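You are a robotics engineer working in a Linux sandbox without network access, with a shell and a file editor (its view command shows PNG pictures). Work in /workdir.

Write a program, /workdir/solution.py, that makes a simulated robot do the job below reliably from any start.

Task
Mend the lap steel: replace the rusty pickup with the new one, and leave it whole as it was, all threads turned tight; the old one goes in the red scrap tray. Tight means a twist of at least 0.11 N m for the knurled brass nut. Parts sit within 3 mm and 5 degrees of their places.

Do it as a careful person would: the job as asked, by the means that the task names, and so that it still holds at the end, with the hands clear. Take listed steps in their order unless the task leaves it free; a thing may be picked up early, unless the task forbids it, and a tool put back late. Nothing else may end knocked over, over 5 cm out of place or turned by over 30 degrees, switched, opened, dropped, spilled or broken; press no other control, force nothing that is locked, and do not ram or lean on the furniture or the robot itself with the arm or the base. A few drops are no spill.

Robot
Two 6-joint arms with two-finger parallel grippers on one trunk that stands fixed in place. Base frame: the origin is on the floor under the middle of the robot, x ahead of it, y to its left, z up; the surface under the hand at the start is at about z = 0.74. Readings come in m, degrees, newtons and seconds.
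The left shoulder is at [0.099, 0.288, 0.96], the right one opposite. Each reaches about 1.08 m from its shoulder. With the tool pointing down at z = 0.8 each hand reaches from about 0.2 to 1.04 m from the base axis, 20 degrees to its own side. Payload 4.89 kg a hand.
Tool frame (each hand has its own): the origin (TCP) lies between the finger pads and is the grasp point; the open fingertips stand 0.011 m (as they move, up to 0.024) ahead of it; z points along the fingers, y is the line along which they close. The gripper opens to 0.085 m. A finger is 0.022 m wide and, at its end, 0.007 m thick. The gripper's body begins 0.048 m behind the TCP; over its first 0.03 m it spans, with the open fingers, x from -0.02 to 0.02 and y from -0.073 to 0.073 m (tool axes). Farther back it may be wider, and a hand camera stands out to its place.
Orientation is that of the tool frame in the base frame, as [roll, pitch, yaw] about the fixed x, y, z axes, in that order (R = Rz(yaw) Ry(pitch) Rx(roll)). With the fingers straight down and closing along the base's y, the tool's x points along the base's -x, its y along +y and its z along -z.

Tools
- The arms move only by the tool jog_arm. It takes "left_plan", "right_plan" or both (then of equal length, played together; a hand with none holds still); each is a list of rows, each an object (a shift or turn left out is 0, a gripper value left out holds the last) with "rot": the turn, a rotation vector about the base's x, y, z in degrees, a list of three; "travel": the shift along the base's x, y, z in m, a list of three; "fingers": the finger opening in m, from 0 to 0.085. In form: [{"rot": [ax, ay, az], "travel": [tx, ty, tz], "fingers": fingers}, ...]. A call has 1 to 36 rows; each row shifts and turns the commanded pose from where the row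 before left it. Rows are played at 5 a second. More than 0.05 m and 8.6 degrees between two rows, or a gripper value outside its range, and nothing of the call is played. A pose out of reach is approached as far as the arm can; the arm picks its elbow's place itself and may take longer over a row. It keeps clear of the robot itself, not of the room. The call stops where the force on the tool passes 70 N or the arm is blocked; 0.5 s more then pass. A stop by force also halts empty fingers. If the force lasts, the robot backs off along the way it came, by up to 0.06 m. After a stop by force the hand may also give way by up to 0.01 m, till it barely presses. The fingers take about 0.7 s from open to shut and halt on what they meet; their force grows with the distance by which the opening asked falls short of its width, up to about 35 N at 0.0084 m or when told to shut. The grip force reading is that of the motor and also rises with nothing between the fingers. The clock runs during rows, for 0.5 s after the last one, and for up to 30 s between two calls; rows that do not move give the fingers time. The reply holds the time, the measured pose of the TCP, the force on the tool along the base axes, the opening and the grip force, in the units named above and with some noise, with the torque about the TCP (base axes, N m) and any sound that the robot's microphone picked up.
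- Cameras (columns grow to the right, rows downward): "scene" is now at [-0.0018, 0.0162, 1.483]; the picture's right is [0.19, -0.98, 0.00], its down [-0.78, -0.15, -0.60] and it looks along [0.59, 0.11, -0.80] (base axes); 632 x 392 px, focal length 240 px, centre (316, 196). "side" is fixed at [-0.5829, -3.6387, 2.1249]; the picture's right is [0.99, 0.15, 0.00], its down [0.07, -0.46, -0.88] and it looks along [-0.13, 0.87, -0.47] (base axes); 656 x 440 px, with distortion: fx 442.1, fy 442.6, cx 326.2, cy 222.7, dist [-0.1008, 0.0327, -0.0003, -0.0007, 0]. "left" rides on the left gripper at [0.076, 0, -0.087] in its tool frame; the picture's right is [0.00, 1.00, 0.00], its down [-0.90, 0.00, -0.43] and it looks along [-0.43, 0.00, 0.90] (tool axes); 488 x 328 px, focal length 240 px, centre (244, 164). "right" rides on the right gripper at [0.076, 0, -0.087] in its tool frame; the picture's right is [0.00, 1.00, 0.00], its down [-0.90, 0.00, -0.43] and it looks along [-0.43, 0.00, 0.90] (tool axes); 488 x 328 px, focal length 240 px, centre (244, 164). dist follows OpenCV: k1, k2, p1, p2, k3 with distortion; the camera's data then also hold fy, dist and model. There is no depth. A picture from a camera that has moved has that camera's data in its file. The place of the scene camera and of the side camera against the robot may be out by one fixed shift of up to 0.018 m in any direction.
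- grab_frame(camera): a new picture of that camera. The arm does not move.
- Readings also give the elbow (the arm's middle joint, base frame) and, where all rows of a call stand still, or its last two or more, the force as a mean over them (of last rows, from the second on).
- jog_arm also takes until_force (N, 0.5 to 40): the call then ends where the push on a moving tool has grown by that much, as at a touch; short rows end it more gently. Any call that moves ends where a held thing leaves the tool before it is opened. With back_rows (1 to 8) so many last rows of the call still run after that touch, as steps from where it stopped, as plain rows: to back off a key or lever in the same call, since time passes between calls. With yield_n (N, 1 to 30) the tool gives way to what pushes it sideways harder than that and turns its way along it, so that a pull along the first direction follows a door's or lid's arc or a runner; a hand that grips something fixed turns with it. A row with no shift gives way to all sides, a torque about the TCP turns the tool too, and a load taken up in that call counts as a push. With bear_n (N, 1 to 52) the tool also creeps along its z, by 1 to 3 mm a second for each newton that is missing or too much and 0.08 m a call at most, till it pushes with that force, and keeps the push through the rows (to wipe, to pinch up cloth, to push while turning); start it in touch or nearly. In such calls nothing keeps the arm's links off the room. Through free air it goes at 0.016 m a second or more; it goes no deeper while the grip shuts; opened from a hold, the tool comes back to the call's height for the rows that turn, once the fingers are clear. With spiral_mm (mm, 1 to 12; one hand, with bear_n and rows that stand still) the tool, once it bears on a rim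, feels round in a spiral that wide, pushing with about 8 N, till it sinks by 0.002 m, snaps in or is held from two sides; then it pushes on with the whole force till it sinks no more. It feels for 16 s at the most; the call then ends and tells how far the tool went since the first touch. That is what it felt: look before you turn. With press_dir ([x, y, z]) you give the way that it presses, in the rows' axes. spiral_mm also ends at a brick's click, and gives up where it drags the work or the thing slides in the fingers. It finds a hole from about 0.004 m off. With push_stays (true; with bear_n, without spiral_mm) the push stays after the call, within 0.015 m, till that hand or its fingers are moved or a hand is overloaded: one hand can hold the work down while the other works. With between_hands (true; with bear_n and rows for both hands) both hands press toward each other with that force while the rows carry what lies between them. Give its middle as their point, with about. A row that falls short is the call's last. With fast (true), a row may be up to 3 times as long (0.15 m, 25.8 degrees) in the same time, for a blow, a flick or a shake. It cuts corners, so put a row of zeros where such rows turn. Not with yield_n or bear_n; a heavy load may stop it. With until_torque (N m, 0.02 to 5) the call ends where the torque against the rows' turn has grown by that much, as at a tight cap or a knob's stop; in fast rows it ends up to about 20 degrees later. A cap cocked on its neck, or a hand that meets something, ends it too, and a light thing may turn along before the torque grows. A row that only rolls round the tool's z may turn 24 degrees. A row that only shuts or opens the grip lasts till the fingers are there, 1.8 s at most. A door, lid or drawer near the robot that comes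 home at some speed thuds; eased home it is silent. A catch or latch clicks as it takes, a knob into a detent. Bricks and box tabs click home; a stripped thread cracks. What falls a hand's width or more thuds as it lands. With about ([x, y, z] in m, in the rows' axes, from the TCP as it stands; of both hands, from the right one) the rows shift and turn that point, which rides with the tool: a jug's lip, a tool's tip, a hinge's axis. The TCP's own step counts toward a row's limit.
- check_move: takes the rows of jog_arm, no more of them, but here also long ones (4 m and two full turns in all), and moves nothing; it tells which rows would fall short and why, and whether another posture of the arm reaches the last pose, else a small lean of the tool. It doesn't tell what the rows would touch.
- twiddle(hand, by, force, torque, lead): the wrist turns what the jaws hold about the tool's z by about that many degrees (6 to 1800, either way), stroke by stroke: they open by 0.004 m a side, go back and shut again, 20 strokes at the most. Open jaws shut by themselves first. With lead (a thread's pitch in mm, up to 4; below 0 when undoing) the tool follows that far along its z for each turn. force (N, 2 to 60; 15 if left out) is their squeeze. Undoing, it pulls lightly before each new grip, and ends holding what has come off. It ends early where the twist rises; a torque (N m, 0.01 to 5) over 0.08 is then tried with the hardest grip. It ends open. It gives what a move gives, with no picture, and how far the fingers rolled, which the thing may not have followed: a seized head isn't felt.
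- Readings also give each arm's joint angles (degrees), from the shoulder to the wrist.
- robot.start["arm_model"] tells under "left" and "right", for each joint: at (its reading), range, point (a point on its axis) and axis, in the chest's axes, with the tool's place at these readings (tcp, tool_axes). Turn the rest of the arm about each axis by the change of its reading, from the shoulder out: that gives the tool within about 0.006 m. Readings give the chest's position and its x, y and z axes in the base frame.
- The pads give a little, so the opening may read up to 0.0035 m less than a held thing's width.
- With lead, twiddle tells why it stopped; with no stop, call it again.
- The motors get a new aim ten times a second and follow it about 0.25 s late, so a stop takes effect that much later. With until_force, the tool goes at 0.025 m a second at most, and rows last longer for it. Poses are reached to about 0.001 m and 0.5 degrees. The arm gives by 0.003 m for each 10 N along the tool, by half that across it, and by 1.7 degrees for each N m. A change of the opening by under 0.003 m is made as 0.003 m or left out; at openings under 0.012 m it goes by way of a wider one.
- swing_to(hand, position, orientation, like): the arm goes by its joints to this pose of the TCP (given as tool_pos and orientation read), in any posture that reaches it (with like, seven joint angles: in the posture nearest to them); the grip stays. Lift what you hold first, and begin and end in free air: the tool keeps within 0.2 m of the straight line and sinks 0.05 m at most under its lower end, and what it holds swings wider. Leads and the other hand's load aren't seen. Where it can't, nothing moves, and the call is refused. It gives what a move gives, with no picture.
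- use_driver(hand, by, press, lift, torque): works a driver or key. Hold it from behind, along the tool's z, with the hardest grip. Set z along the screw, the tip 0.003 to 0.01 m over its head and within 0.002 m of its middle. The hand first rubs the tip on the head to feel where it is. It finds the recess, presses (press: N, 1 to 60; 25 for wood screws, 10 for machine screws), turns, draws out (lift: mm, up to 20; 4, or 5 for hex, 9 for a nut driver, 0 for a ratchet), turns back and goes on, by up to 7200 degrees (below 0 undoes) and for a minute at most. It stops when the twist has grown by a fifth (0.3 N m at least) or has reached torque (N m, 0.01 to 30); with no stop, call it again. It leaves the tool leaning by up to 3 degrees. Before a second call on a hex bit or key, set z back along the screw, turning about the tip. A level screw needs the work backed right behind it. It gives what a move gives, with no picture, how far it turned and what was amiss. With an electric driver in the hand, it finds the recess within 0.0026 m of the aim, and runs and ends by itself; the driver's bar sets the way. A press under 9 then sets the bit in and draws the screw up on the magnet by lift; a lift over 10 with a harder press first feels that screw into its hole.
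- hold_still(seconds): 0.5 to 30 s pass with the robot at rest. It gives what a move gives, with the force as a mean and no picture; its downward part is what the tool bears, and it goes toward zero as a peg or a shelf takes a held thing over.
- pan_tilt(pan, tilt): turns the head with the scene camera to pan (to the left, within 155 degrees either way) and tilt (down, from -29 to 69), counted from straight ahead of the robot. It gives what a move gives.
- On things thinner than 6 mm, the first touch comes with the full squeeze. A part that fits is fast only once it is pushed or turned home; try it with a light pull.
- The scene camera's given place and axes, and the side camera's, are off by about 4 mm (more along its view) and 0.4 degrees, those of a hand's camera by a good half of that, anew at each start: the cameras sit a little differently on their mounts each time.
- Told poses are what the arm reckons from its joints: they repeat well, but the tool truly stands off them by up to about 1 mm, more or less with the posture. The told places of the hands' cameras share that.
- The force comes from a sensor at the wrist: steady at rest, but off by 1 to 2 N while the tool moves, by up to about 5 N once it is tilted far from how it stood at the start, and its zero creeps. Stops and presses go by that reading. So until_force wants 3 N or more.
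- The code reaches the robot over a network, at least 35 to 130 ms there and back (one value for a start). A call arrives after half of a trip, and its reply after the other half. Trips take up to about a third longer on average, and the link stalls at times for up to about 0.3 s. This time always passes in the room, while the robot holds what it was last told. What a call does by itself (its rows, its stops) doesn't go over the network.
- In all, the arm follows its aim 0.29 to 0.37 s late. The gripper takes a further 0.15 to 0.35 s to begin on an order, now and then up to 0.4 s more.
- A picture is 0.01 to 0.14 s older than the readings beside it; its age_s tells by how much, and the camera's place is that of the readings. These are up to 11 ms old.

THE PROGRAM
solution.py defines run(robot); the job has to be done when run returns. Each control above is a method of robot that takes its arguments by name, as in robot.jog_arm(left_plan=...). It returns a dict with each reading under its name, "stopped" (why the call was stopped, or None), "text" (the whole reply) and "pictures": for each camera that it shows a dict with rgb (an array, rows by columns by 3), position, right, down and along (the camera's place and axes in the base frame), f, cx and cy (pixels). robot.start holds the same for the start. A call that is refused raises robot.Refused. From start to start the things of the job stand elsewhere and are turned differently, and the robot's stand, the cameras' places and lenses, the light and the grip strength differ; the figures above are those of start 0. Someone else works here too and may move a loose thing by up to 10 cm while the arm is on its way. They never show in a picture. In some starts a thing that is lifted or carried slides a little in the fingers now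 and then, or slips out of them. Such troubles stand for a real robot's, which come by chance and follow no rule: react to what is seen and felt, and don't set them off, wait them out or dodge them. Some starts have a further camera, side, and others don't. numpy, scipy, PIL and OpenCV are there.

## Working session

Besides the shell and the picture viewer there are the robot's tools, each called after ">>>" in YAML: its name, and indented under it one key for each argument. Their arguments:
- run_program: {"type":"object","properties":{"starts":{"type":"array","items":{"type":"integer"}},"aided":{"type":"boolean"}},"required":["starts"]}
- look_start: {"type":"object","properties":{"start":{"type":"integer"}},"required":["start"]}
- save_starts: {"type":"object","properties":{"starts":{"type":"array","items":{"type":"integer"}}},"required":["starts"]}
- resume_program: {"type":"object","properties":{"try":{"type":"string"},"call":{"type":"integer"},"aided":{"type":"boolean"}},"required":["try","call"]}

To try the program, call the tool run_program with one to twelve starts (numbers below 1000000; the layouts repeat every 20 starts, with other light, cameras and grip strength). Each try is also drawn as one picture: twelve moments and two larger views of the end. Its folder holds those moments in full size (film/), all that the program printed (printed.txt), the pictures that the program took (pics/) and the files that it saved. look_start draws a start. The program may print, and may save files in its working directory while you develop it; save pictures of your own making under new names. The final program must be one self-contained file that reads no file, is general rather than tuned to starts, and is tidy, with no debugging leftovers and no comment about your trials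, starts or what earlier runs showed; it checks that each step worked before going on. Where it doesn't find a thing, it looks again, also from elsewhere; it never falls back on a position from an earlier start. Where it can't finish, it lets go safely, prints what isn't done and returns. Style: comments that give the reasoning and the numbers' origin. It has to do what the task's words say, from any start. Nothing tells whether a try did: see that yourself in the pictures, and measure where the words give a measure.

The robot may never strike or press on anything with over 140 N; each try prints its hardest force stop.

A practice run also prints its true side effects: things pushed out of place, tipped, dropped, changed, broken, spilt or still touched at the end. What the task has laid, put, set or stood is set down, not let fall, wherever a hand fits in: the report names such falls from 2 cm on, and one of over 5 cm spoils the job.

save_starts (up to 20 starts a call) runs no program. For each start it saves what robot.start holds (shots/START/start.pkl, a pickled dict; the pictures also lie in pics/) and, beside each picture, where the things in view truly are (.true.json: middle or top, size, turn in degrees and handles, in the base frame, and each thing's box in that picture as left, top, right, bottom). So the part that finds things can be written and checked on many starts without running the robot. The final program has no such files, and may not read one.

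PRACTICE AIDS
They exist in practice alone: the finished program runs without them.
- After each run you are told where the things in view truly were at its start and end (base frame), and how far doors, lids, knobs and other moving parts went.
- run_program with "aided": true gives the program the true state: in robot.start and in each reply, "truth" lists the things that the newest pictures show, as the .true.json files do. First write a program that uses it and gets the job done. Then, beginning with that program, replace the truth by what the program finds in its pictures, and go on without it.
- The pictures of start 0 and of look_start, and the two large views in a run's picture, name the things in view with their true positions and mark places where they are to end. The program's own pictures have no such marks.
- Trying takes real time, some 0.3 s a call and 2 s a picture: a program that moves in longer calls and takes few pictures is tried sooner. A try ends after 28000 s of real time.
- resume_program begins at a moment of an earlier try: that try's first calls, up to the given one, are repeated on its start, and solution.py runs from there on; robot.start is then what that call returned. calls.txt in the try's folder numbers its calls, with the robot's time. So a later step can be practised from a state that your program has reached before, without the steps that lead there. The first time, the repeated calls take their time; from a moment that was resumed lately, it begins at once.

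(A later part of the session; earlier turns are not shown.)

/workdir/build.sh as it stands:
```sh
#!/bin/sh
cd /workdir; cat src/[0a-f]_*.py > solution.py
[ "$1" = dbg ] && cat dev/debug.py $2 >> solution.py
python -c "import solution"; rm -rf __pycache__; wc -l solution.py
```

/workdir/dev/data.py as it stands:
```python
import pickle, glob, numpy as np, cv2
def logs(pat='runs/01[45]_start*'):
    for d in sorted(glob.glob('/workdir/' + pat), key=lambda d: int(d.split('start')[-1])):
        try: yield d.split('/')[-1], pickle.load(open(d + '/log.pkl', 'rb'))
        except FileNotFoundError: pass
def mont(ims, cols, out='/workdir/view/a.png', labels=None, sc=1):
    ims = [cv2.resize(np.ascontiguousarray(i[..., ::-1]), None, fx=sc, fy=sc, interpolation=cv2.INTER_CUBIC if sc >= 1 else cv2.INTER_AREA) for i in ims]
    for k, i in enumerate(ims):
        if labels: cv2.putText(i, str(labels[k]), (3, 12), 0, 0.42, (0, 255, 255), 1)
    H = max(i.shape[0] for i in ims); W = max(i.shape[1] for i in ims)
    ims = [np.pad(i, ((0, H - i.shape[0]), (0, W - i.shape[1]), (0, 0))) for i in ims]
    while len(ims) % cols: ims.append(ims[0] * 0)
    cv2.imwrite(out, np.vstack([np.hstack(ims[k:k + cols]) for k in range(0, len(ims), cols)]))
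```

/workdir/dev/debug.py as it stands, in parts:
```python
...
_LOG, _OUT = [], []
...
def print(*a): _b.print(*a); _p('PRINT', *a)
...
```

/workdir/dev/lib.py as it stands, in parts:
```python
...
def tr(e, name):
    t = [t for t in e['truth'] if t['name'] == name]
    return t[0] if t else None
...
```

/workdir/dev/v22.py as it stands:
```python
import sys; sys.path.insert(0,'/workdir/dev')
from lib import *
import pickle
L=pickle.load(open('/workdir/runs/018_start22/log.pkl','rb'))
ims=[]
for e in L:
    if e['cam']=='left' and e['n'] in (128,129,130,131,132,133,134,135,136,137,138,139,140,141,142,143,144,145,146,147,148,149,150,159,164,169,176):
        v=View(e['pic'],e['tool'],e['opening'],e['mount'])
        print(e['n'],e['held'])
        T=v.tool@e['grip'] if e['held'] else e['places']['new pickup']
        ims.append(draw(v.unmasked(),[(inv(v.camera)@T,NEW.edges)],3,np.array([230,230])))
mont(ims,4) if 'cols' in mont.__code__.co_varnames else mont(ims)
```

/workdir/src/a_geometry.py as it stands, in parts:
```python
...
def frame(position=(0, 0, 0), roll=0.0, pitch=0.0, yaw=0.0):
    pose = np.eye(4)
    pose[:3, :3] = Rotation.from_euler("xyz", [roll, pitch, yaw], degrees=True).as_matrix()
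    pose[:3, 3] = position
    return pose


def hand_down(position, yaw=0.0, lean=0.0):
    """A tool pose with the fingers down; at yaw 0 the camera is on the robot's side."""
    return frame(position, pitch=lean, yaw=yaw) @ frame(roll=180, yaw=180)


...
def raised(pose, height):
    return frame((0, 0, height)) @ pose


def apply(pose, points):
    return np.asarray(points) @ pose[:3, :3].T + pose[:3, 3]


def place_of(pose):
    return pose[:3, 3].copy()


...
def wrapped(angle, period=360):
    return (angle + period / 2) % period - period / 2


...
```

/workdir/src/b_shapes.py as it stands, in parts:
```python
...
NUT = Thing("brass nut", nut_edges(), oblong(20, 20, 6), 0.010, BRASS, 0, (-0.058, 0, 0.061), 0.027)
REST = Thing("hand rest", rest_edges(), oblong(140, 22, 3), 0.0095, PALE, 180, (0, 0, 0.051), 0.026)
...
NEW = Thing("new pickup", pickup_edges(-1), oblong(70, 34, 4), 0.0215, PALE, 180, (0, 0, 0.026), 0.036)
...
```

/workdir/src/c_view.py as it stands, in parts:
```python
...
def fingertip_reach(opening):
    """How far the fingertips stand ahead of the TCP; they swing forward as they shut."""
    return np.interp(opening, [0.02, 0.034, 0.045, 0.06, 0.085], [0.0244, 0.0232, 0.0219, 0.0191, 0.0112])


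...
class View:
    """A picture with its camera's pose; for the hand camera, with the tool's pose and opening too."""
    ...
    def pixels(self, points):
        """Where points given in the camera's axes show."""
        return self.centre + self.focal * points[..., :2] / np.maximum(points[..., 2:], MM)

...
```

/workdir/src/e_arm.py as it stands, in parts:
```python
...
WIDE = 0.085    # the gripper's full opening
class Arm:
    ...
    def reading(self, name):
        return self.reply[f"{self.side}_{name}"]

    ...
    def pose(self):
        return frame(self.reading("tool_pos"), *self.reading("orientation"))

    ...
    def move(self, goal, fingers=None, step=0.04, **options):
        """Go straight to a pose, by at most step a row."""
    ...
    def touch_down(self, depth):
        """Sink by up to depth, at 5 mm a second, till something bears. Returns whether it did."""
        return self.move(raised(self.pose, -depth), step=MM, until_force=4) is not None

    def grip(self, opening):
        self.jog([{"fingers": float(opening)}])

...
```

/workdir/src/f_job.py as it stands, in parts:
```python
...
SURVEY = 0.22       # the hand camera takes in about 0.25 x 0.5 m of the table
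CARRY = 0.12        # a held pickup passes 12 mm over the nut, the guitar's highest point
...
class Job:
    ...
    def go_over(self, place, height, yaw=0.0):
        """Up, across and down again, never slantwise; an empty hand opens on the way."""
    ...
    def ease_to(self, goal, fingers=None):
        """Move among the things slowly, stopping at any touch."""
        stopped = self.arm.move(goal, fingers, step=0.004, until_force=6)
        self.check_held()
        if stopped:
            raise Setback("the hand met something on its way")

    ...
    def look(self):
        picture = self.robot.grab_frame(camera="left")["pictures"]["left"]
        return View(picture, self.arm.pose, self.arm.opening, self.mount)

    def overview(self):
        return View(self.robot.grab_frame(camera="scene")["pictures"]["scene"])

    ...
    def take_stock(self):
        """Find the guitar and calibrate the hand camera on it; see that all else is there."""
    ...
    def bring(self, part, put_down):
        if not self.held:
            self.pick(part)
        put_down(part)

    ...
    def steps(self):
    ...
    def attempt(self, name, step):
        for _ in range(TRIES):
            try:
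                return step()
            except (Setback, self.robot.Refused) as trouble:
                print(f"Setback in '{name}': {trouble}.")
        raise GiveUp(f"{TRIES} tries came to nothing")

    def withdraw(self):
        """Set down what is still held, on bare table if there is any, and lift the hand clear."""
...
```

```bash
cd /workdir && sed -i 's/np.array(\[230,230\])/(230,230)/; s/^mont.*/mont(ims,3)/; s/128,129,130,131,/131,/' dev/v22.py && sed -i 's/159,164,169,176/159,169,176,217,244/' dev/v22.py && python dev/v22.py; sed -n 193,197p runs/018_start22/out.txt | cut -c1-400; sed -n 211,218p runs/018_start22/out.txt | cut -c1-200
```

```text
131 None
135 None
146 None
150 None
159 new pickup
169 None
176 None
217 None
244 new pickup
#139 jog_arm  t=362.9 p=[0.4631, 0.2332, 0.7759] o=[179.9, 0.2, 103.8] F=[-0.8, -0.6, 0.1] T=[0.08, -0.06, 0.0] w=0.0339 g=29.1   
#140 jog_arm {'until_force': 6} t=364.6 p=[0.4631, 0.2332, 0.7923] o=[179.9, 0.2, 103.8] F=[-0.4, -0.4, -1.8] T=[0.06, -0.05, -0.03] w=0.0339 g=29.0   
#141 jog_arm  t=365.8 p=[0.4626, 0.2334, 0.8602] o=[-179.8, 0.2, 103.8] F=[-0.1, -0.2, -1.9] T=[0.04, 0.0, 0.0] w=0.0339 g=28.8   
#142 jog_arm  t=368.7 p=[0.6252, 0.0501, 0.86] o=[-179.9, -0.1, -179.9] F=[-0.7, -0.2, -0.5] T=[0.04, -0.08, -0.01] w=0.0 g=23.1  stopped in row 10 (left hand): the held thing left the tool; the commanded pose is now the 
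#143 hold_still {'seconds': 1} t=370.3 p=[0.6252, 0.0502, 0.8599] o=[-179.8, 0.0, -180.0] F=[-0.5, -0.2, -0.3] T=[0.03, -0.05, 0.0] w=0.0 g=23.9   
#152 jog_arm {'until_force': 6} t=383.9 p=[0.6276, 0.0494, 0.8017] o=[179.9, -0.1, 178.0] F=[-0.2, -0.1, 0.2] T=[0.02, -0.03, -0.01] w=0.0484 g=0.1   
#153 jog_arm  t=385.8 p=[0.6275, 0.0492, 0.802] o=[180.0, -0.1, 178.2] F=[-0.2, -0.6, -0.2] T=[0.07, -0.04, 0.0] w=0.0371 g=28.4   
#154 jog_arm {'until_force': 6} t=387.4 p=[0.6277, 0.0492, 0.8182] o=[180.0, -0.1, 178.2] F=[-0.5, -0.4, -2.2] T=[0.04, -0.07, -0.01] w=0.0371 g=28.1   
#155 jog_arm  t=388.5 p=[0.6278, 0.0489, 0.86] o=[180.0, -0.1, 178.2] F=[-0.4, -0.2, -1.7] T=[0.03, -0.06, -0.01] w=0.0371 g=29.0   
#156 jog_arm  t=389.4 p=[0.6249, 0.0511, 0.86] o=[-180.0, -0.2, 180.0] F=[0.0, -0.4, -1.8] T=[0.06, 0.02, -0.02] w=0.0371 g=28.4   
#157 look
   FIT lap steel lying q=0.92 [624.8, 50.4, 740.1] yaw 0.1 tilt 0.0 
   FIT new pickup gripped q=0.70 [622.4, 47.8, 826.9] yaw -0.1 tilt 0.2 | hand [2.4, -3.3, 33.1] yaw 0.1 tilt 0.0
```

View /workdir/view/a.png

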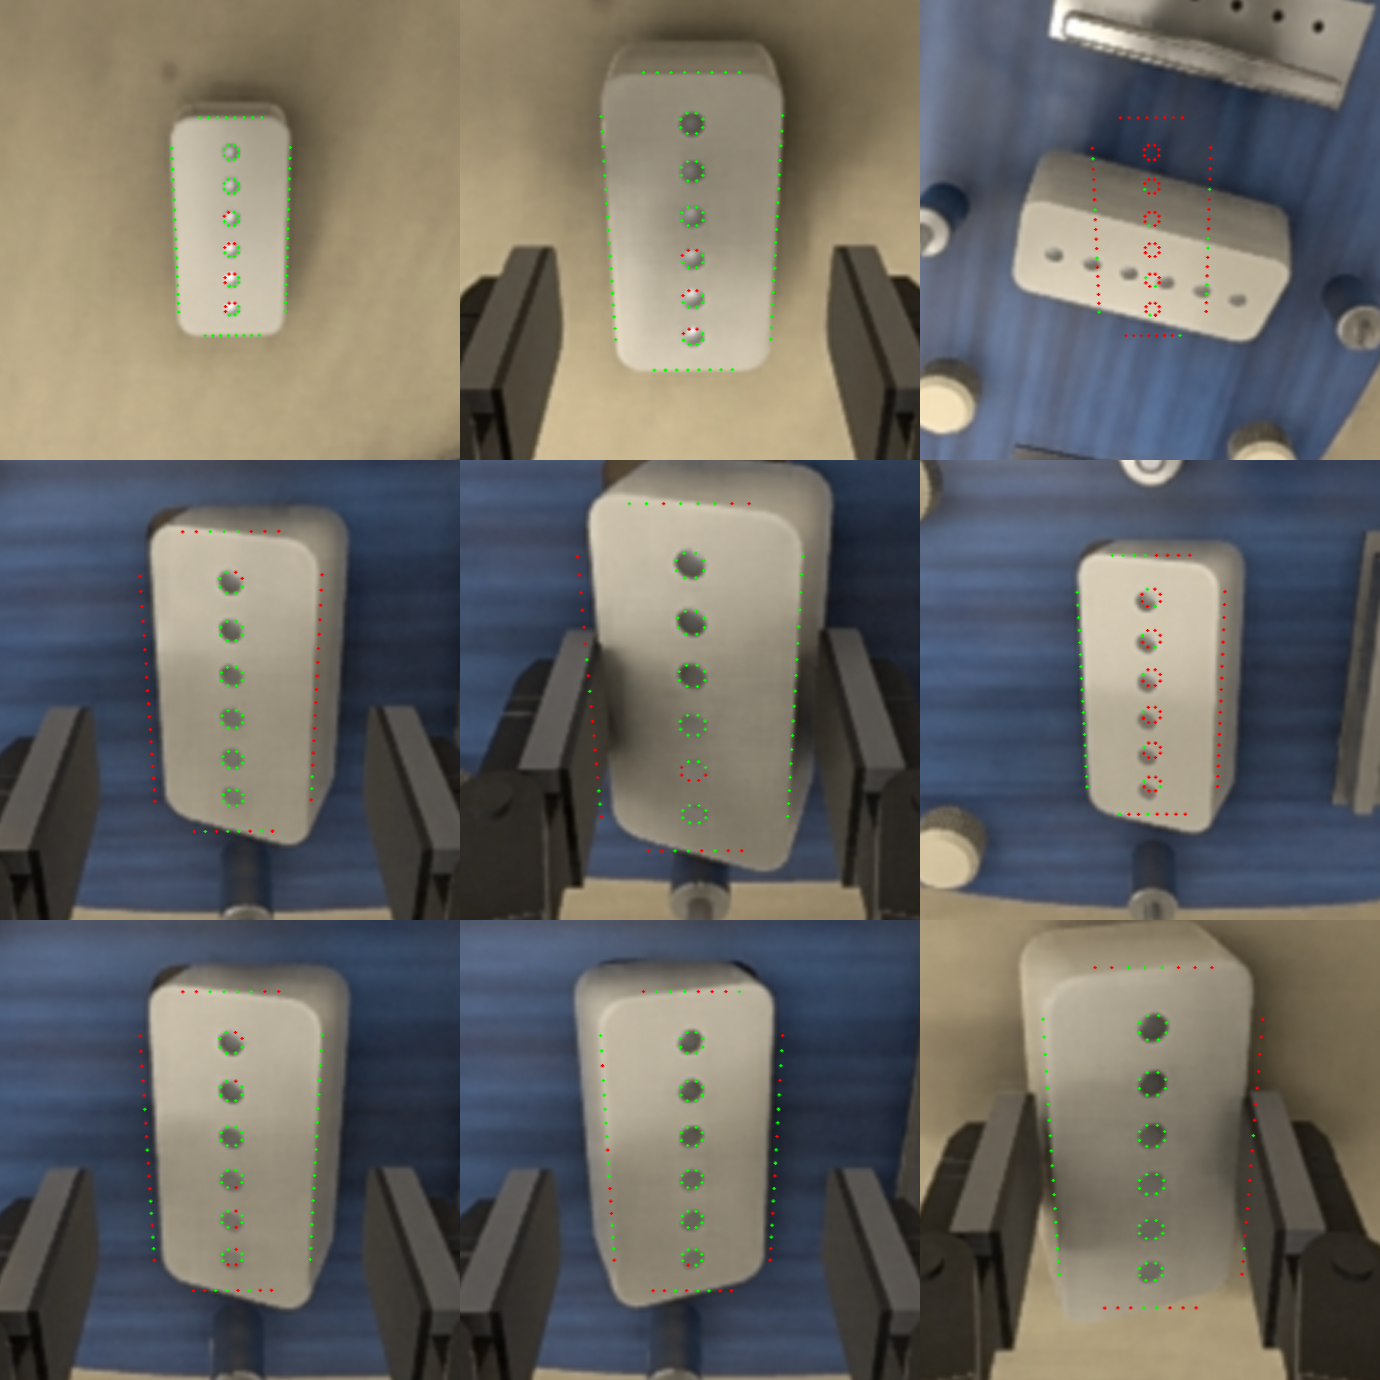

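```bash
cd /workdir && for d in runs/016_start21 runs/018_start22 runs/018_start24 runs/018_start30; do echo == $d; grep -n -B3 -A6 "left the tool" $d/out.txt | grep -v "hold_still\|^--\|>> pick\|look$" | sed 's/ o=.*w=/ w=/' | cut -c1-150; done; ls runs | wc -l; grep -l "left the tool" runs/*/out.txt runs/*/printed.txt 2>/dev/null
```

```text
== runs/016_start21
49-#41 jog_arm  t=245.6 p=[0.5169, 0.0497, 0.86] w=0.02 g=41.9   
50->> free_spot brass nut
51-<< free_spot [394.9, 150.3, 740.2] yaw -0.0 tilt 0.0
52:#43 jog_arm  t=248.7 p=[0.4369, 0.1165, 0.8601] w=0.0 g=33.7  stopped in row 12 (left hand): the held thing left the tool; the commanded pose is no
54-PRINT Setback in 'take the nut off': the brass nut slipped out of the fingers.
56-#45 jog_arm  t=251.2 p=[0.4365, 0.1163, 0.8797] w=0.0 g=33.6   
57-#46 jog_arm  t=253.2 p=[0.4376, 0.1161, 0.8805] w=0.0851 g=0.0   
113-#85 jog_arm  t=302.4 p=[0.5747, 0.0502, 0.8603] w=0.022 g=41.7   
114->> free_spot hand rest
115-<< free_spot [394.5, -150.2, 740.2] yaw 0.1 tilt 0.0
116:#87 jog_arm  t=304.8 p=[0.3941, -0.1498, 0.8602] w=0.0 g=29.6  stopped in row 7 (left hand): the held thing left the tool; the commanded pose is n
118-PRINT Setback in 'take the hand rest off': the hand rest slipped out of the fingers.
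120-#89 jog_arm  t=307.3 p=[0.3941, -0.1495, 0.8799] w=0.0 g=29.7   
121-#90 jog_arm  t=308.9 p=[0.3942, -0.1496, 0.8801] w=0.0851 g=0.1   
175-#127 jog_arm {'until_force': 6} t=358.6 p=[0.5743, 0.0503, 0.8017] w=0.048 g=0.1   
176-#128 jog_arm  t=360.8 p=[0.5743, 0.0503, 0.8016] w=0.0341 g=40.7   
177-#129 jog_arm {'until_force': 6} t=362.5 p=[0.5742, 0.0503, 0.818] w=0.0341 g=41.2   
178:#130 jog_arm  t=364.2 p=[0.5743, 0.0501, 0.9604] w=0.0211 g=1.7  stopped in row 4 (left hand): the held thing left the tool; the commanded pose is
180-PRINT Setback in 'put the rusty pickup in the scrap tray': the rusty pickup slipped out of the fingers.
182-#132 jog_arm  t=367.5 p=[0.5745, 0.0498, 0.9607] w=0.0851 g=0.0   
183-#133 jog_arm  t=369.2 p=[0.5741, 0.0501, 0.8798] w=0.0851 g=0.1   
== runs/018_start22
86-#65 jog_arm  t=266.5 p=[0.6244, 0.0508, 0.8427] w=0.0368 g=0.1   
87-#66 jog_arm {'until_force': 6} t=268.6 p=[0.6247, 0.0507, 0.8174] w=0.0365 g=0.0   
88-#67 jog_arm  t=270.1 p=[0.6247, 0.0507, 0.8176] w=0.022 g=29.3   
89:#68 jog_arm {'until_force': 6} t=271.5 p=[0.6245, 0.051, 0.8329] w=0.0 g=23.4  stopped in row 5 (left hand): the held thing left the tool; the comm
91-PRINT Setback in 'take the hand rest off': the hand rest slipped out of the fingers.
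93-#70 jog_arm  t=274.2 p=[0.6245, 0.0511, 0.8799] w=0.0 g=23.9   
94-#71 jog_arm  t=275.7 p=[0.6244, 0.051, 0.8801] w=0.0853 g=0.1   
193-#139 jog_arm  t=362.9 p=[0.4631, 0.2332, 0.7759] w=0.0339 g=29.1   
194-#140 jog_arm {'until_force': 6} t=364.6 p=[0.4631, 0.2332, 0.7923] w=0.0339 g=29.0   
195-#141 jog_arm  t=365.8 p=[0.4626, 0.2334, 0.8602] w=0.0339 g=28.8   
196:#142 jog_arm  t=368.7 p=[0.6252, 0.0501, 0.86] w=0.0 g=23.1  stopped in row 10 (left hand): the held thing left the tool; the commanded pose is no
198-PRINT Setback in 'fit the new pickup': the new pickup slipped out of the fingers.
200-#144 jog_arm  t=371.1 p=[0.6249, 0.0503, 0.8803] w=0.0 g=23.6   
201-#145 jog_arm  t=373.8 p=[0.6254, 0.0504, 0.8799] w=0.0853 g=0.0   
299-#206 jog_arm {'until_force': 6} t=447.8 p=[0.6257, 0.0484, 0.8041] w=0.0484 g=0.1   
300-#207 jog_arm  t=449.7 p=[0.6257, 0.0484, 0.8043] w=0.0365 g=29.0   
301-#208 jog_arm {'until_force': 6} t=451.4 p=[0.6258, 0.0485, 0.8205] w=0.0365 g=29.2   
302:#209 jog_arm  t=452.5 p=[0.6257, 0.0477, 0.8602] w=0.0 g=23.3  stopped in row 1 (left hand): the held thing left the tool; the commanded pose is n
304-PRINT Setback in 'fit the new pickup': the new pickup slipped out of the fingers.
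306-#211 jog_arm  t=455.0 p=[0.6262, 0.0475, 0.88] w=0.0 g=23.4   
307-#212 jog_arm  t=456.4 p=[0.6251, 0.0475, 0.8799] w=0.0847 g=0.1   
== runs/018_start24
47-#40 jog_arm  t=233.5 p=[0.6163, 0.1004, 0.8596] w=0.02 g=25.0   
48->> free_spot brass nut
49-<< free_spot [494.1, 0.2, 739.6] yaw -0.0 tilt 0.0
50:#42 jog_arm  t=237.4 p=[0.4987, 0.0039, 0.8591] w=0.0 g=19.4  stopped in row 17 (left hand): the held thing left the tool; the commanded pose is no
52-PRINT Setback in 'take the nut off': the brass nut slipped out of the fingers.
54-#44 jog_arm  t=239.8 p=[0.4989, 0.004, 0.8793] w=0.0 g=20.3   
55-#45 jog_arm  t=241.3 p=[0.4987, 0.0042, 0.879] w=0.0852 g=0.1   
== runs/018_start30
48-#41 jog_arm  t=241.2 p=[0.5168, 0.05, 0.8605] w=0.02 g=30.8   
49->> free_spot brass nut
50-<< free_spot [395.2, 49.9, 740.2] yaw 0.1 tilt 0.0
51:#43 jog_arm  t=245.4 p=[0.395, 0.0495, 0.86] w=0.0 g=24.7  stopped in row 17 (left hand): the held thing left the tool; the commanded pose is now t
53-PRINT Setback in 'take the nut off': the brass nut slipped out of the fingers.
55-#45 jog_arm  t=248.0 p=[0.3949, 0.0497, 0.8799] w=0.0 g=25.4   
56-#46 jog_arm  t=249.6 p=[0.395, 0.0497, 0.8806] w=0.0852 g=0.0   
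66-#53 jog_arm {'until_force': 6} t=259.2 p=[0.4069, 0.0499, 0.7663] w=0.0345 g=0.1   
67-#54 jog_arm  t=260.8 p=[0.4069, 0.0499, 0.7661] w=0.02 g=30.6   
68-#55 jog_arm {'until_force': 6} t=262.5 p=[0.4068, 0.0502, 0.7828] w=0.02 g=30.3   
69:#56 jog_arm  t=263.8 p=[0.4067, 0.0503, 0.8601] w=0.0 g=25.1  stopped in row 2 (left hand): the held thing left the tool; the commanded pose is now
71-PRINT Setback in 'take the nut off': the brass nut slipped out of the fingers.
73-#58 jog_arm  t=266.3 p=[0.4068, 0.0504, 0.8802] w=0.0 g=25.1   
74-#59 jog_arm  t=268.2 p=[0.4068, 0.0503, 0.8803] w=0.0852 g=0.0   
82-#65 jog_arm  t=275.7 p=[0.4035, 0.0602, 0.7921] w=0.0341 g=0.0   
83-#66 jog_arm {'until_force': 6} t=277.9 p=[0.4025, 0.06, 0.7672] w=0.0341 g=0.0   
84-#67 jog_arm  t=279.4 p=[0.4037, 0.0602, 0.7673] w=0.0196 g=30.8   
85:#68 jog_arm {'until_force': 6} t=280.9 p=[0.4032, 0.0607, 0.7823] w=0.0 g=24.5  stopped in row 5 (left hand): the held thing left the tool; the com
87-PRINT Setback in 'take the nut off': the brass nut slipped out of the fingers.
89-#70 jog_arm  t=283.8 p=[0.4034, 0.0607, 0.8803] w=0.0 g=25.0   
90-#71 jog_arm  t=285.3 p=[0.4034, 0.0607, 0.8804] w=0.0852 g=0.0   
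269-#188 jog_arm  t=442.6 p=[0.3947, -0.0503, 0.7903] w=0.0364 g=0.1   
270-#189 jog_arm {'until_force': 6} t=444.8 p=[0.3945, -0.0503, 0.7651] w=0.0364 g=0.2   
271-#190 jog_arm  t=446.3 p=[0.3945, -0.0503, 0.7651] w=0.022 g=31.2   
272:#191 jog_arm {'until_force': 6} t=448.2 p=[0.3945, -0.0502, 0.7809] w=0.0 g=22.5  stopped in row 5 (left hand): the held thing left the tool; the 
274-PRINT Setback in 'put the hand rest back': the hand rest slipped out of the fingers.
276-#193 jog_arm  t=451.1 p=[0.3943, -0.0501, 0.8805] w=0.0 g=22.5   
277-#194 jog_arm  t=452.7 p=[0.3944, -0.0503, 0.8802] w=0.0852 g=0.2   
43
runs/014_start5/out.txt
runs/015_start9/out.txt
runs/016_start21/out.txt
runs/018_start22/out.txt
runs/018_start24/out.txt
runs/018_start30/out.txt
```

```bash
cd /workdir && grep -n "attempt" -A2 runs/018_start23/out.txt | cut -c1-100; cat dev/sub.py; python - <<'E'
import json,glob
f=sorted(glob.glob('/workdir/shots/3/pics/*scene.true.json'))[0]
print(json.dumps(json.load(open(f)))[:2500])
E
```

```text
1:>> attempt find the lap steel, the new pickup and the tray
2-#1 jog_arm  t=1.3 p=[0.5345, 0.4055, 1.0071] o=[180.0, 0.0, 180.0] F=[-0.1, 0.1, 0.2] T=[-0.02, -0
3-#2 jog_arm  t=4.0 p=[0.5345, 0.4055, 1.0071] o=[180.0, 0.0, 180.0] F=[-0.6, -0.3, -0.3] T=[0.05, -
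--
24:>> attempt take the nut off
25-#22 jog_arm  t=32.8 p=[0.6754, 0.0498, 0.9605] o=[179.8, -0.4, 179.9] F=[0.0, -0.2, 0.5] T=[0.01,
26-#23 jog_arm  t=34.5 p=[0.6757, 0.0503, 0.8607] o=[179.8, 0.0, 179.9] F=[-0.3, -0.5, 0.5] T=[0.09,
--
68:>> attempt take the hand rest off
69-#52 jog_arm  t=261.2 p=[0.4948, 0.0494, 0.861] o=[-179.8, 0.4, 179.9] F=[-0.2, 0.0, 0.2] T=[-0.01
70-#53 jog_arm  t=262.9 p=[0.6747, 0.0499, 0.8604] o=[-180.0, -0.1, 179.8] F=[0.1, 0.0, 0.3] T=[0.01
--
110:>> attempt put the rusty pickup in the scrap tray
111-#80 jog_arm  t=295.1 p=[0.4947, -0.0506, 0.8604] o=[-179.9, 0.1, 179.9] F=[0.3, -0.4, 0.2] T=[0.
112-#81 jog_arm  t=297.0 p=[0.6749, 0.0501, 0.8607] o=[-179.9, -0.2, 179.9] F=[-0.6, -0.5, 0.0] T=[0
--
160:>> attempt fit the new pickup
161->> pick new pickup
162-#114 jog_arm  t=341.2 p=[0.5242, 0.2932, 0.8805] o=[179.8, 0.0, 114.9] F=[-0.3, -0.1, 0.4] T=[0.
--
203:>> attempt put the hand rest back
204->> pick hand rest
205-#140 jog_arm  t=376.0 p=[0.6757, 0.0496, 0.8808] o=[-179.9, -0.1, -179.5] F=[0.2, 0.3, -0.2] T=[
--
244:>> attempt run the nut down
245->> pick brass nut
246-#164 jog_arm  t=408.7 p=[0.6746, 0.0495, 0.8813] o=[180.0, 0.1, -180.0] F=[-0.1, 0.2, -0.1] T=[-
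--
296:>> attempt tighten the nut
297-#200 jog_arm  t=604.5 p=[0.6165, 0.0493, 0.8606] o=[-180.0, -0.1, -179.9] F=[0.0, 0.2, 0.8] T=[-
298-#201 jog_arm  t=606.3 p=[0.6165, 0.0493, 0.8605] o=[-180.0, -0.1, -179.9] F=[-0.3, 0.5, 0.9] T=[
--
318:>> attempt check the whole
319->> is_scrapped rusty pickup
320-#220 jog_arm  t=627.0 p=[0.6162, 0.0493, 0.9603] o=[179.9, 0.2, 174.1] F=[-0.5, 0.2, 0.3] T=[-0.
def sub(p, *pairs):
    p='/workdir/src/'+p; s=open(p).read()
    for a,b in pairs:
        if isinstance(a,tuple):
            i=s.index(a[0]); j=s.index(a[1],i); s=s[:i]+b+s[j:]
        else:
            assert s.count(a)==1,(a,s.count(a)); s=s.replace(a,b)
    open(p,'w').write(s)
{"time_s": 0.0, "things": [{"name": "new pickup", "centre": [0.524, 0.294, 0.751], "size": [0.034, 0.07, 0.022], "yaw": -155.0, "tilt": 0, "foot_top_z": [0.74, 0.762], "box": [254, 215, 276, 230]}, {"name": "hand rest", "centre": [0.675, 0.05, 0.796], "size": [0.022, 0.14, 0.01], "yaw": -90.0, "tilt": 0, "foot_top_z": [0.791, 0.801], "box": [338, 175, 348, 205]}, {"name": "knurled brass nut", "centre": [0.617, 0.05, 0.806], "size": [0.02, 0.019, 0.011], "yaw": -90.0, "tilt": 0, "foot_top_z": [0.8, 0.811], "box": [338, 197, 345, 204]}, {"name": "rusty pickup", "centre": [0.675, 0.05, 0.777], "size": [0.034, 0.07, 0.022], "yaw": -90.0, "tilt": 0, "foot_top_z": [0.766, 0.788], "box": [337, 184, 349, 202]}, {"name": "scrap", "top": [0.755, 0.275, 0.744], "size": [0.144, 0.104], "yaw": -90.0}, {"name": "red scrap tray", "centre": [0.755, 0.275, 0.754], "size": [0.15, 0.11, 0.028], "yaw": -90.0, "tilt": 0, "foot_top_z": [0.74, 0.768], "box": [265, 163, 308, 190]}, {"name": "lap steel guitar", "centre": [0.675, -0.161, 0.774], "size": [0.662, 0.158, 0.068], "yaw": -90.0, "tilt": 0, "foot_top_z": [0.74,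 0.807], "box": [309, 177, 506, 231]}]}
```

View /workdir/runs/018_start23/film.png

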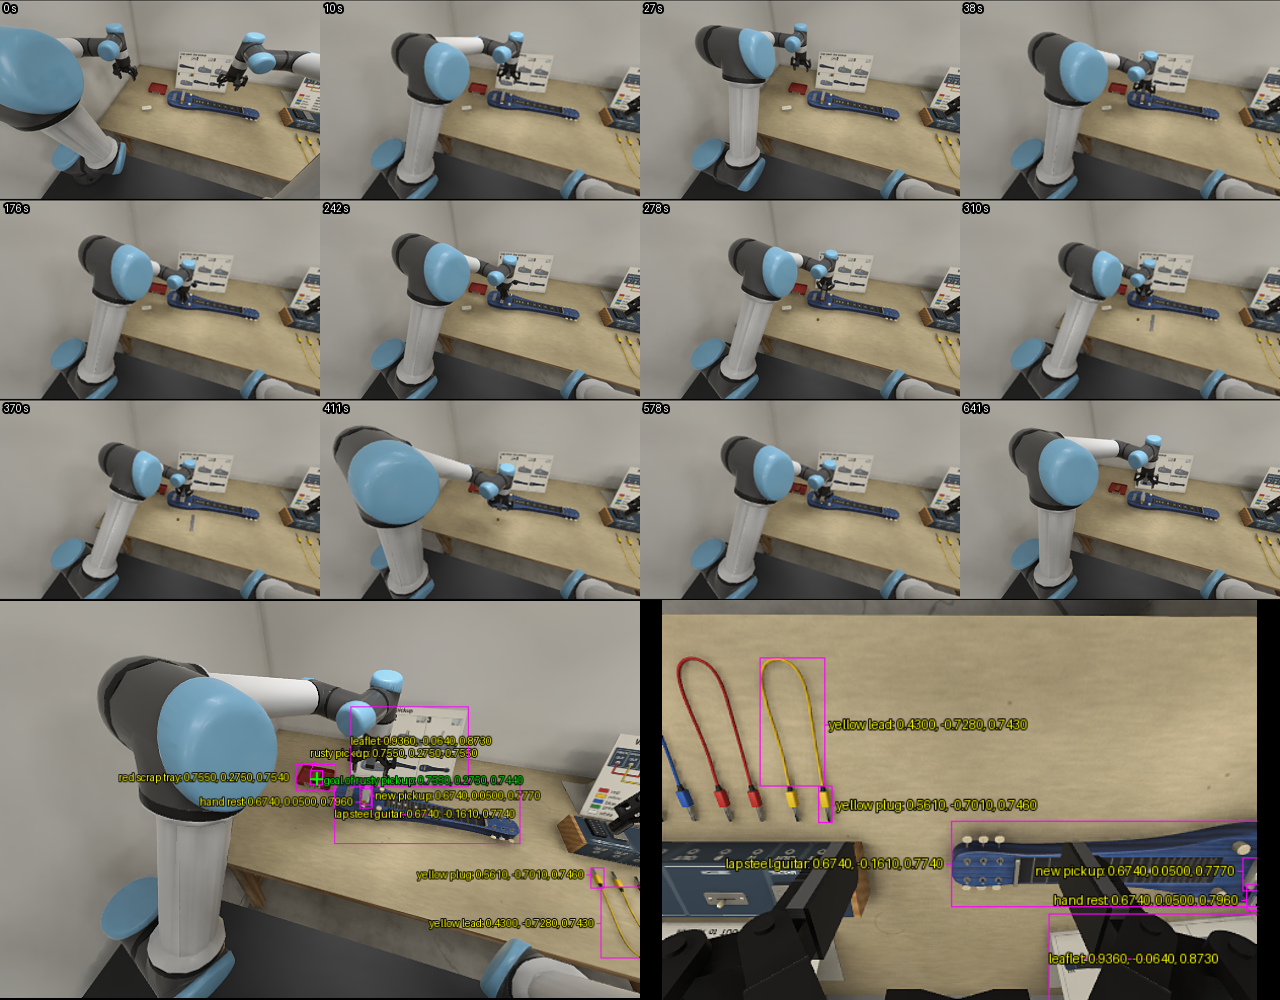

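```bash
cd /workdir && cp -r src dev/src_v1 && cat > dev/exp_flip.py <<'E'

def _truth(job, name):
    job.look()
    return [t for t in _LOG[-1]['truth'] if t['name'] == name][0]
def _shots(job, name, c, yaw):
    for h, y in ((SURVEY, 0), (CARRY, 0), (CARRY, 90), (0.075, 0)):
        job.go_over(c, h, yaw + y)
        t = _truth(job, name)
    _b.print(name, t['centre'], t['yaw'], t['tilt'], t['size'], _LOG[-1]['n'])
    return t
def _flip(job, c, yaw, span, e, h2):
    a = job.arm
    def at(c, lean): return hand_down(c, yaw, lean) @ frame((0, 0, e - fingertip_reach(span)))
    job.go_over(c, CARRY, yaw)
    a.move(raised(at(c, -20), 0.035), fingers=min(span + 0.014, WIDE), step=0.02)
    job.ease_to(at(c, -20))
    a.grip(0); _b.print('grip', a.opening)
    job.ease_to(raised(a.pose, 0.03))
    a.move(raised(at(c, 55), 0.03), step=0.01)
    _b.print(a.touch_down(0.04), a.pose[2, 3], a.reading('joint angles'))
    job.look(); job.overview()
    a.grip(min(span + 0.014, WIDE))
    a.move(raised(a.pose, 0.05), step=0.01)
    a.move(hand_down((*c[:2], job.table + CARRY), yaw))
def _run(robot):
    job = Job(robot); job.take_stock()
    job.places[NUT] = job.bench @ frame((-0.18, 0, 0)); job.places[REST] = job.bench @ frame((-0.18, -0.1, 0))
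    job.bring(NEW, job.park)
    t = _shots(job, 'new pickup', place_of(job.places[NEW]), 0)
    for k in range(4):
        _flip(job, np.array(t['centre']), 90 + wrapped(t['yaw'] - 90, 180) * (k % 2 == 0), 0.07, 0.003, 0)
        t = _shots(job, 'new pickup', t['centre'], 0)
    t = _shots(job, 'knurled brass nut', place_of(job.places[NUT]), 0)
    for k in range(2):
        _flip(job, np.array(t['centre']), 90, 0.02, -0.001, 0)
        t = _shots(job, 'knurled brass nut', t['centre'], 0)
E
./build.sh dbg dev/exp_flip.py
```

```text
1102 solution.py
```

>>> resume_program:
  try: "018_start23"
  call: 113
  aided: true

```text
start 23: the program ran to its end; ended at 682 s after 208 calls; force stops 0; side effects: none; picture: runs/019_start23/film.png
truly, at the start (base frame, m): new pickup middle [0.524, 0.294, 0.751], turned -155.0 degrees; hand rest middle [0.675, 0.05, 0.796], turned -90.0 degrees; knurled brass nut middle [0.617, 0.05, 0.806], turned -90.0 degrees; rusty pickup middle [0.675, 0.05, 0.777], turned -90.0 degrees; scrap top [0.755, 0.275, 0.744], turned -90.0 degrees; lap steel guitar middle [0.675, -0.161, 0.774], turned -90.0 degrees; leaflet middle [0.936, -0.064, 0.873], turned -83.0 degrees; red scrap tray middle [0.755, 0.275, 0.754], turned -90.0 degrees
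truly, at the end (base frame, m): 
new pickup [0.494, 0.149, 0.751] -90.0 0 [0.034, 0.07, 0.022] 61
grip 0.0701
True 0.7664 [-9.5, 34.2, 0.0, 133.8, 155.0, 36.2, 73.8]
new pickup [0.495, 0.155, 0.757] 90.0 90 [0.034, 0.07, 0.022] 85
grip 0.0701
True 0.7611 [-10.6, 34.9, 0.0, 133.6, 153.7, 36.0, 71.6]
new pickup [0.495, 0.153, 0.751] 90.0 180 [0.034, 0.07, 0.022] 109
grip 0.0701
True 0.7661 [-10.1, 33.9, 0.0, 133.5, 153.3, 36.4, 72.4]
new pickup [0.495, 0.162, 0.757] -91.0 90 [0.034, 0.07, 0.022] 133
grip 0.0701
True 0.7621 [-11.4, 34.2, 0.0, 133.7, 152.1, 36.5, 71.0]
new pickup [0.495, 0.16, 0.751] -90.0 0 [0.034, 0.07, 0.022] 157
knurled brass nut [0.495, 0.05, 0.745] -89.0 0 [0.02, 0.019, 0.011] 168
grip 0.0189
True 0.7648 [2.3, 40.2, 0.0, 130.1, 173.6, 35.2, 93.8]
knurled brass nut [0.492, 0.054, 0.75] -180.0 90 [0.02, 0.019, 0.011] 192
grip 0.018
True 0.7645 [1.8, 39.9, 0.0, 130.8, 173.4, 35.2, 93.0]
Traceback (most recent call last):
  File "solution.py", line 1063, in run
    try: _run(_Spy(robot))
         ~~~~^^^^^^^^^^^^^
  File "solution.py", line 1102, in _run
    t = _shots(job, 'knurled brass nut', t['centre'], 0)
  File "solution.py", line 1074, in _shots
    t = _truth(job, name)
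  File "solution.py", line 1070, in _truth
    return [t for t in _LOG[-1]['truth'] if t['name'] == name][0]
           ~~~~~~~~~~~~~~~~~~~~~~~~~~~~~~~~~~~~~~~~~~~~~~~~~~~^^^
IndexError: list index out of range
```

```bash
cd /workdir && tail -22 runs/019_start23/out.txt | cut -c1-190 | head -14; cat >> dev/lib.py <<'E'
def nlog(d): return {e['n']: e for e in pickle.load(open(f'/workdir/runs/{d}/log.pkl', 'rb'))}
def nview(e): return View(e['pic'], e['tool'], e['opening'], e['mount'])
def crop_at(v, p, half=60, sc=3):
    u = v.pixels(apply(inv(v.camera), np.array(p))); 
    im = cv2.getRectSubPix(v.image, (2 * half, 2 * half), tuple(map(float, u)))
    return cv2.resize((255 * (np.clip(im, 0, 255) / 255) ** .8).astype('u1'), None, fx=sc, fy=sc, interpolation=cv2.INTER_CUBIC)
E
cat > dev/v.py <<'E'
import sys; sys.path.insert(0,'/workdir/dev')
from lib import *
L=nlog('019_start23'); ims=[];lab=[]
for n,e in L.items():
    if e['cam']!='left': continue
    name='new pickup' if 74<n<=109 else 'knurled brass nut' if n>160 else None
    if not name: continue
    t=tr(e,name); v=nview(e)
    ims.append(crop_at(v,t['centre'] if t else (0.492,0.054,0.745),*((80,2) if 'new' in name else (40,4)))); lab.append(f"{n} {t and t['tilt']}")
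mont(ims,5,labels=lab)
E
python dev/v.py
```

```text
#199 jog_arm  t=664.6 p=[0.4922, 0.0749, 0.7946] o=[-179.5, -54.9, -90.5] F=[0.5, 2.0, -0.8] T=[-0.2, -0.02, -0.12] w=0.017 g=40.7   
#200 jog_arm {'until_force': 4} t=672.1 p=[0.4922, 0.0745, 0.7645] o=[-179.6, -54.9, -90.4] F=[-0.2, 2.4, 0.4] T=[-0.18, -0.1, -0.01] w=0.017 g=40.7  stopped in row 34 (left hand): the force
#201 look
#203 jog_arm  t=673.5 p=[0.4922, 0.0745, 0.7645] o=[-179.5, -54.8, -90.4] F=[-0.3, 1.9, -0.3] T=[-0.17, -0.09, -0.01] w=0.0344 g=0.1   
#204 jog_arm  t=675.5 p=[0.492, 0.0747, 0.8141] o=[-179.6, -54.8, -90.4] F=[-0.2, 1.7, -0.4] T=[-0.15, -0.06, -0.05] w=0.0344 g=0.1   
#205 jog_arm  t=677.6 p=[0.4921, 0.0543, 0.8616] o=[179.8, -0.2, -89.9] F=[-0.1, 0.3, 0.1] T=[-0.01, -0.03, 0.01] w=0.0344 g=0.0   
#206 jog_arm  t=679.0 p=[0.4923, 0.054, 0.9598] o=[179.9, -0.2, -89.9] F=[0.0, 0.3, 0.0] T=[-0.03, 0.02, 0.02] w=0.0344 g=0.0   
#207 jog_arm  t=682.1 p=[0.492, 0.0539, 0.9611] o=[180.0, 0.2, 179.7] F=[-0.3, 0.3, 0.6] T=[-0.04, -0.06, 0.0] w=0.0853 g=0.1   
#208 look
PRINT Traceback (most recent call last):
  File "solution.py", line 1063, in run
    try: _run(_Spy(robot))
         ~~~~^^^^^^^^^^^^^
  File "solution.py", line 1102, in _run
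```

View /workdir/view/a.png

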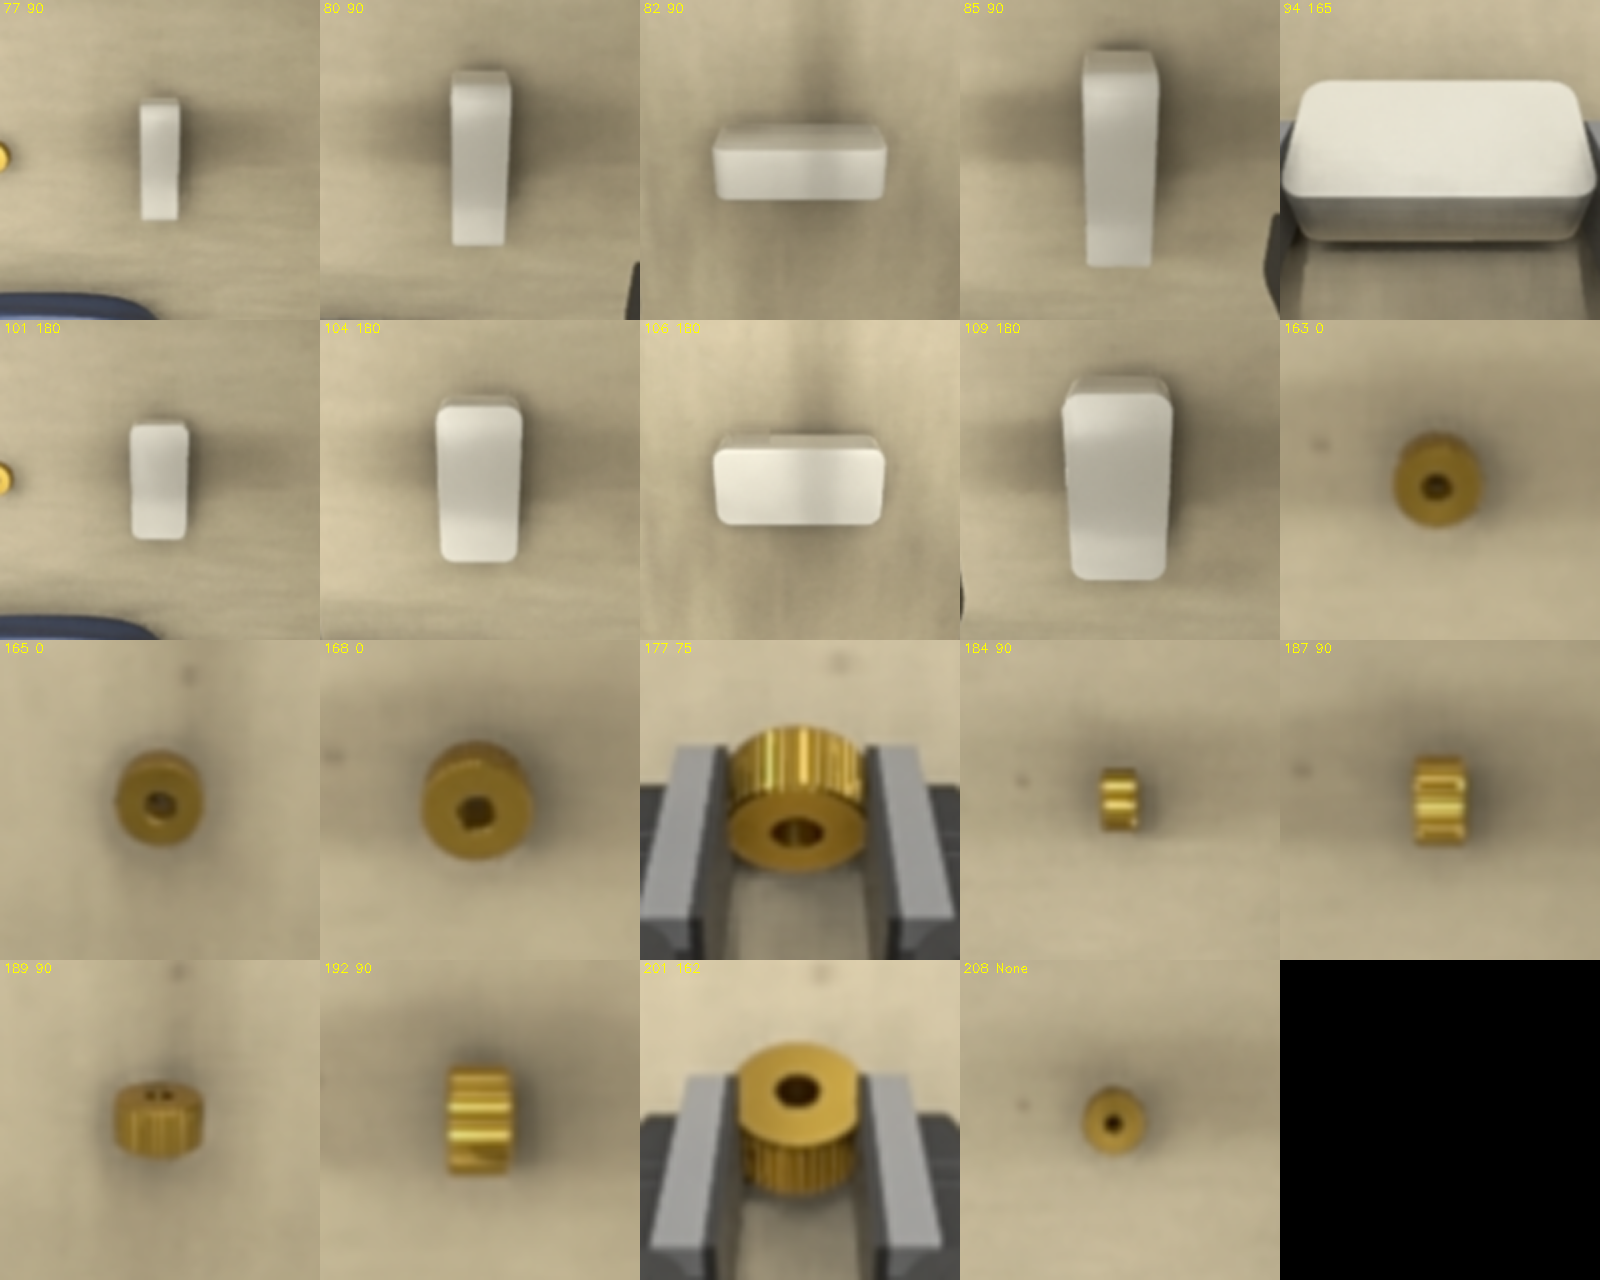

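```bash
cd /workdir && tail -2 runs/019_start23/calls.txt | cut -c1-200; cat > dev/exp_rest.py <<'E'

def _run(robot):
    job = Job(robot); job.take_stock()
    job.places[NUT] = job.bench @ frame((-0.18, 0, 0)); job.places[REST] = job.bench @ frame((-0.18, -0.1, 0))
    for s in job.steps()[4:8]: job.attempt(*s)
    job.withdraw(); job.look(); _b.print([t for t in _LOG[-1]['truth'] if 'nut' in t['name']])
E
./build.sh dbg dev/exp_rest.py
```

```text
320 682.1 s jog_arm
321 682.1 s grab_frame
1072 solution.py
```

>>> resume_program:
  try: "019_start23"
  call: 320
  aided: true

```text
start 23: the program ran to its end; ended at 869 s after 139 calls; force stops 0; side effects: ls nut is still touched; picture: runs/020_start23/film.png
truly, at the start (base frame, m): new pickup middle [0.524, 0.294, 0.751], turned -155.0 degrees; hand rest middle [0.675, 0.05, 0.796], turned -90.0 degrees; knurled brass nut middle [0.617, 0.05, 0.806], turned -90.0 degrees; rusty pickup middle [0.675, 0.05, 0.777], turned -90.0 degrees; scrap top [0.755, 0.275, 0.744], turned -90.0 degrees; lap steel guitar middle [0.675, -0.161, 0.774], turned -90.0 degrees; leaflet middle [0.936, -0.064, 0.873], turned -83.0 degrees; red scrap tray middle [0.755, 0.275, 0.754], turned -90.0 degrees
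truly, at the end (base frame, m): new pickup middle [0.674, 0.05, 0.777], turned -90.0 degrees; hand rest middle [0.674, 0.05, 0.796], turned -90.0 degrees; knurled brass nut middle [0.616, 0.049, 0.807], turned 108.0 degrees; rusty pickup middle [0.755, 0.275, 0.755], turned -93.0 degrees; scrap top [0.755, 0.275, 0.744], turned -90.0 degrees; lap steel guitar middle [0.675, -0.161, 0.774], turned -90.0 degrees; red scrap tray middle [0.755, 0.275, 0.754], turned -90.0 degrees; leaflet middle [0.936, -0.064, 0.873], turned -83.0 degrees; yellow lead middle [0.43, -0.728, 0.743]; yellow plug middle [0.561, -0.701, 0.746], turned -90.0 degrees
Setback in 'run the nut down': nothing bears the brass nut there.
Setback in 'run the nut down': the nut didn't take the thread.
Setback in 'run the nut down': nothing bears the brass nut there.
Setback in 'run the nut down': nothing bears the brass nut there.
Setback in 'run the nut down': nothing bears the brass nut there.
Traceback (most recent call last):
  File "solution.py", line 1063, in run
    try: _run(_Spy(robot))
         ~~~~^^^^^^^^^^^^^
  File "solution.py", line 1071, in _run
    for s in job.steps()[4:8]: job.attempt(*s)
                               ~~~~~~~~~~~^^^^
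  File "solution.py", line 1056, in g
    r = f(s, *a)
  File "solution.py", line 995, in attempt
    raise GiveUp(f"{TRIES} tries came to nothing")
<run_path>.GiveUp: 5 tries came to nothing
```

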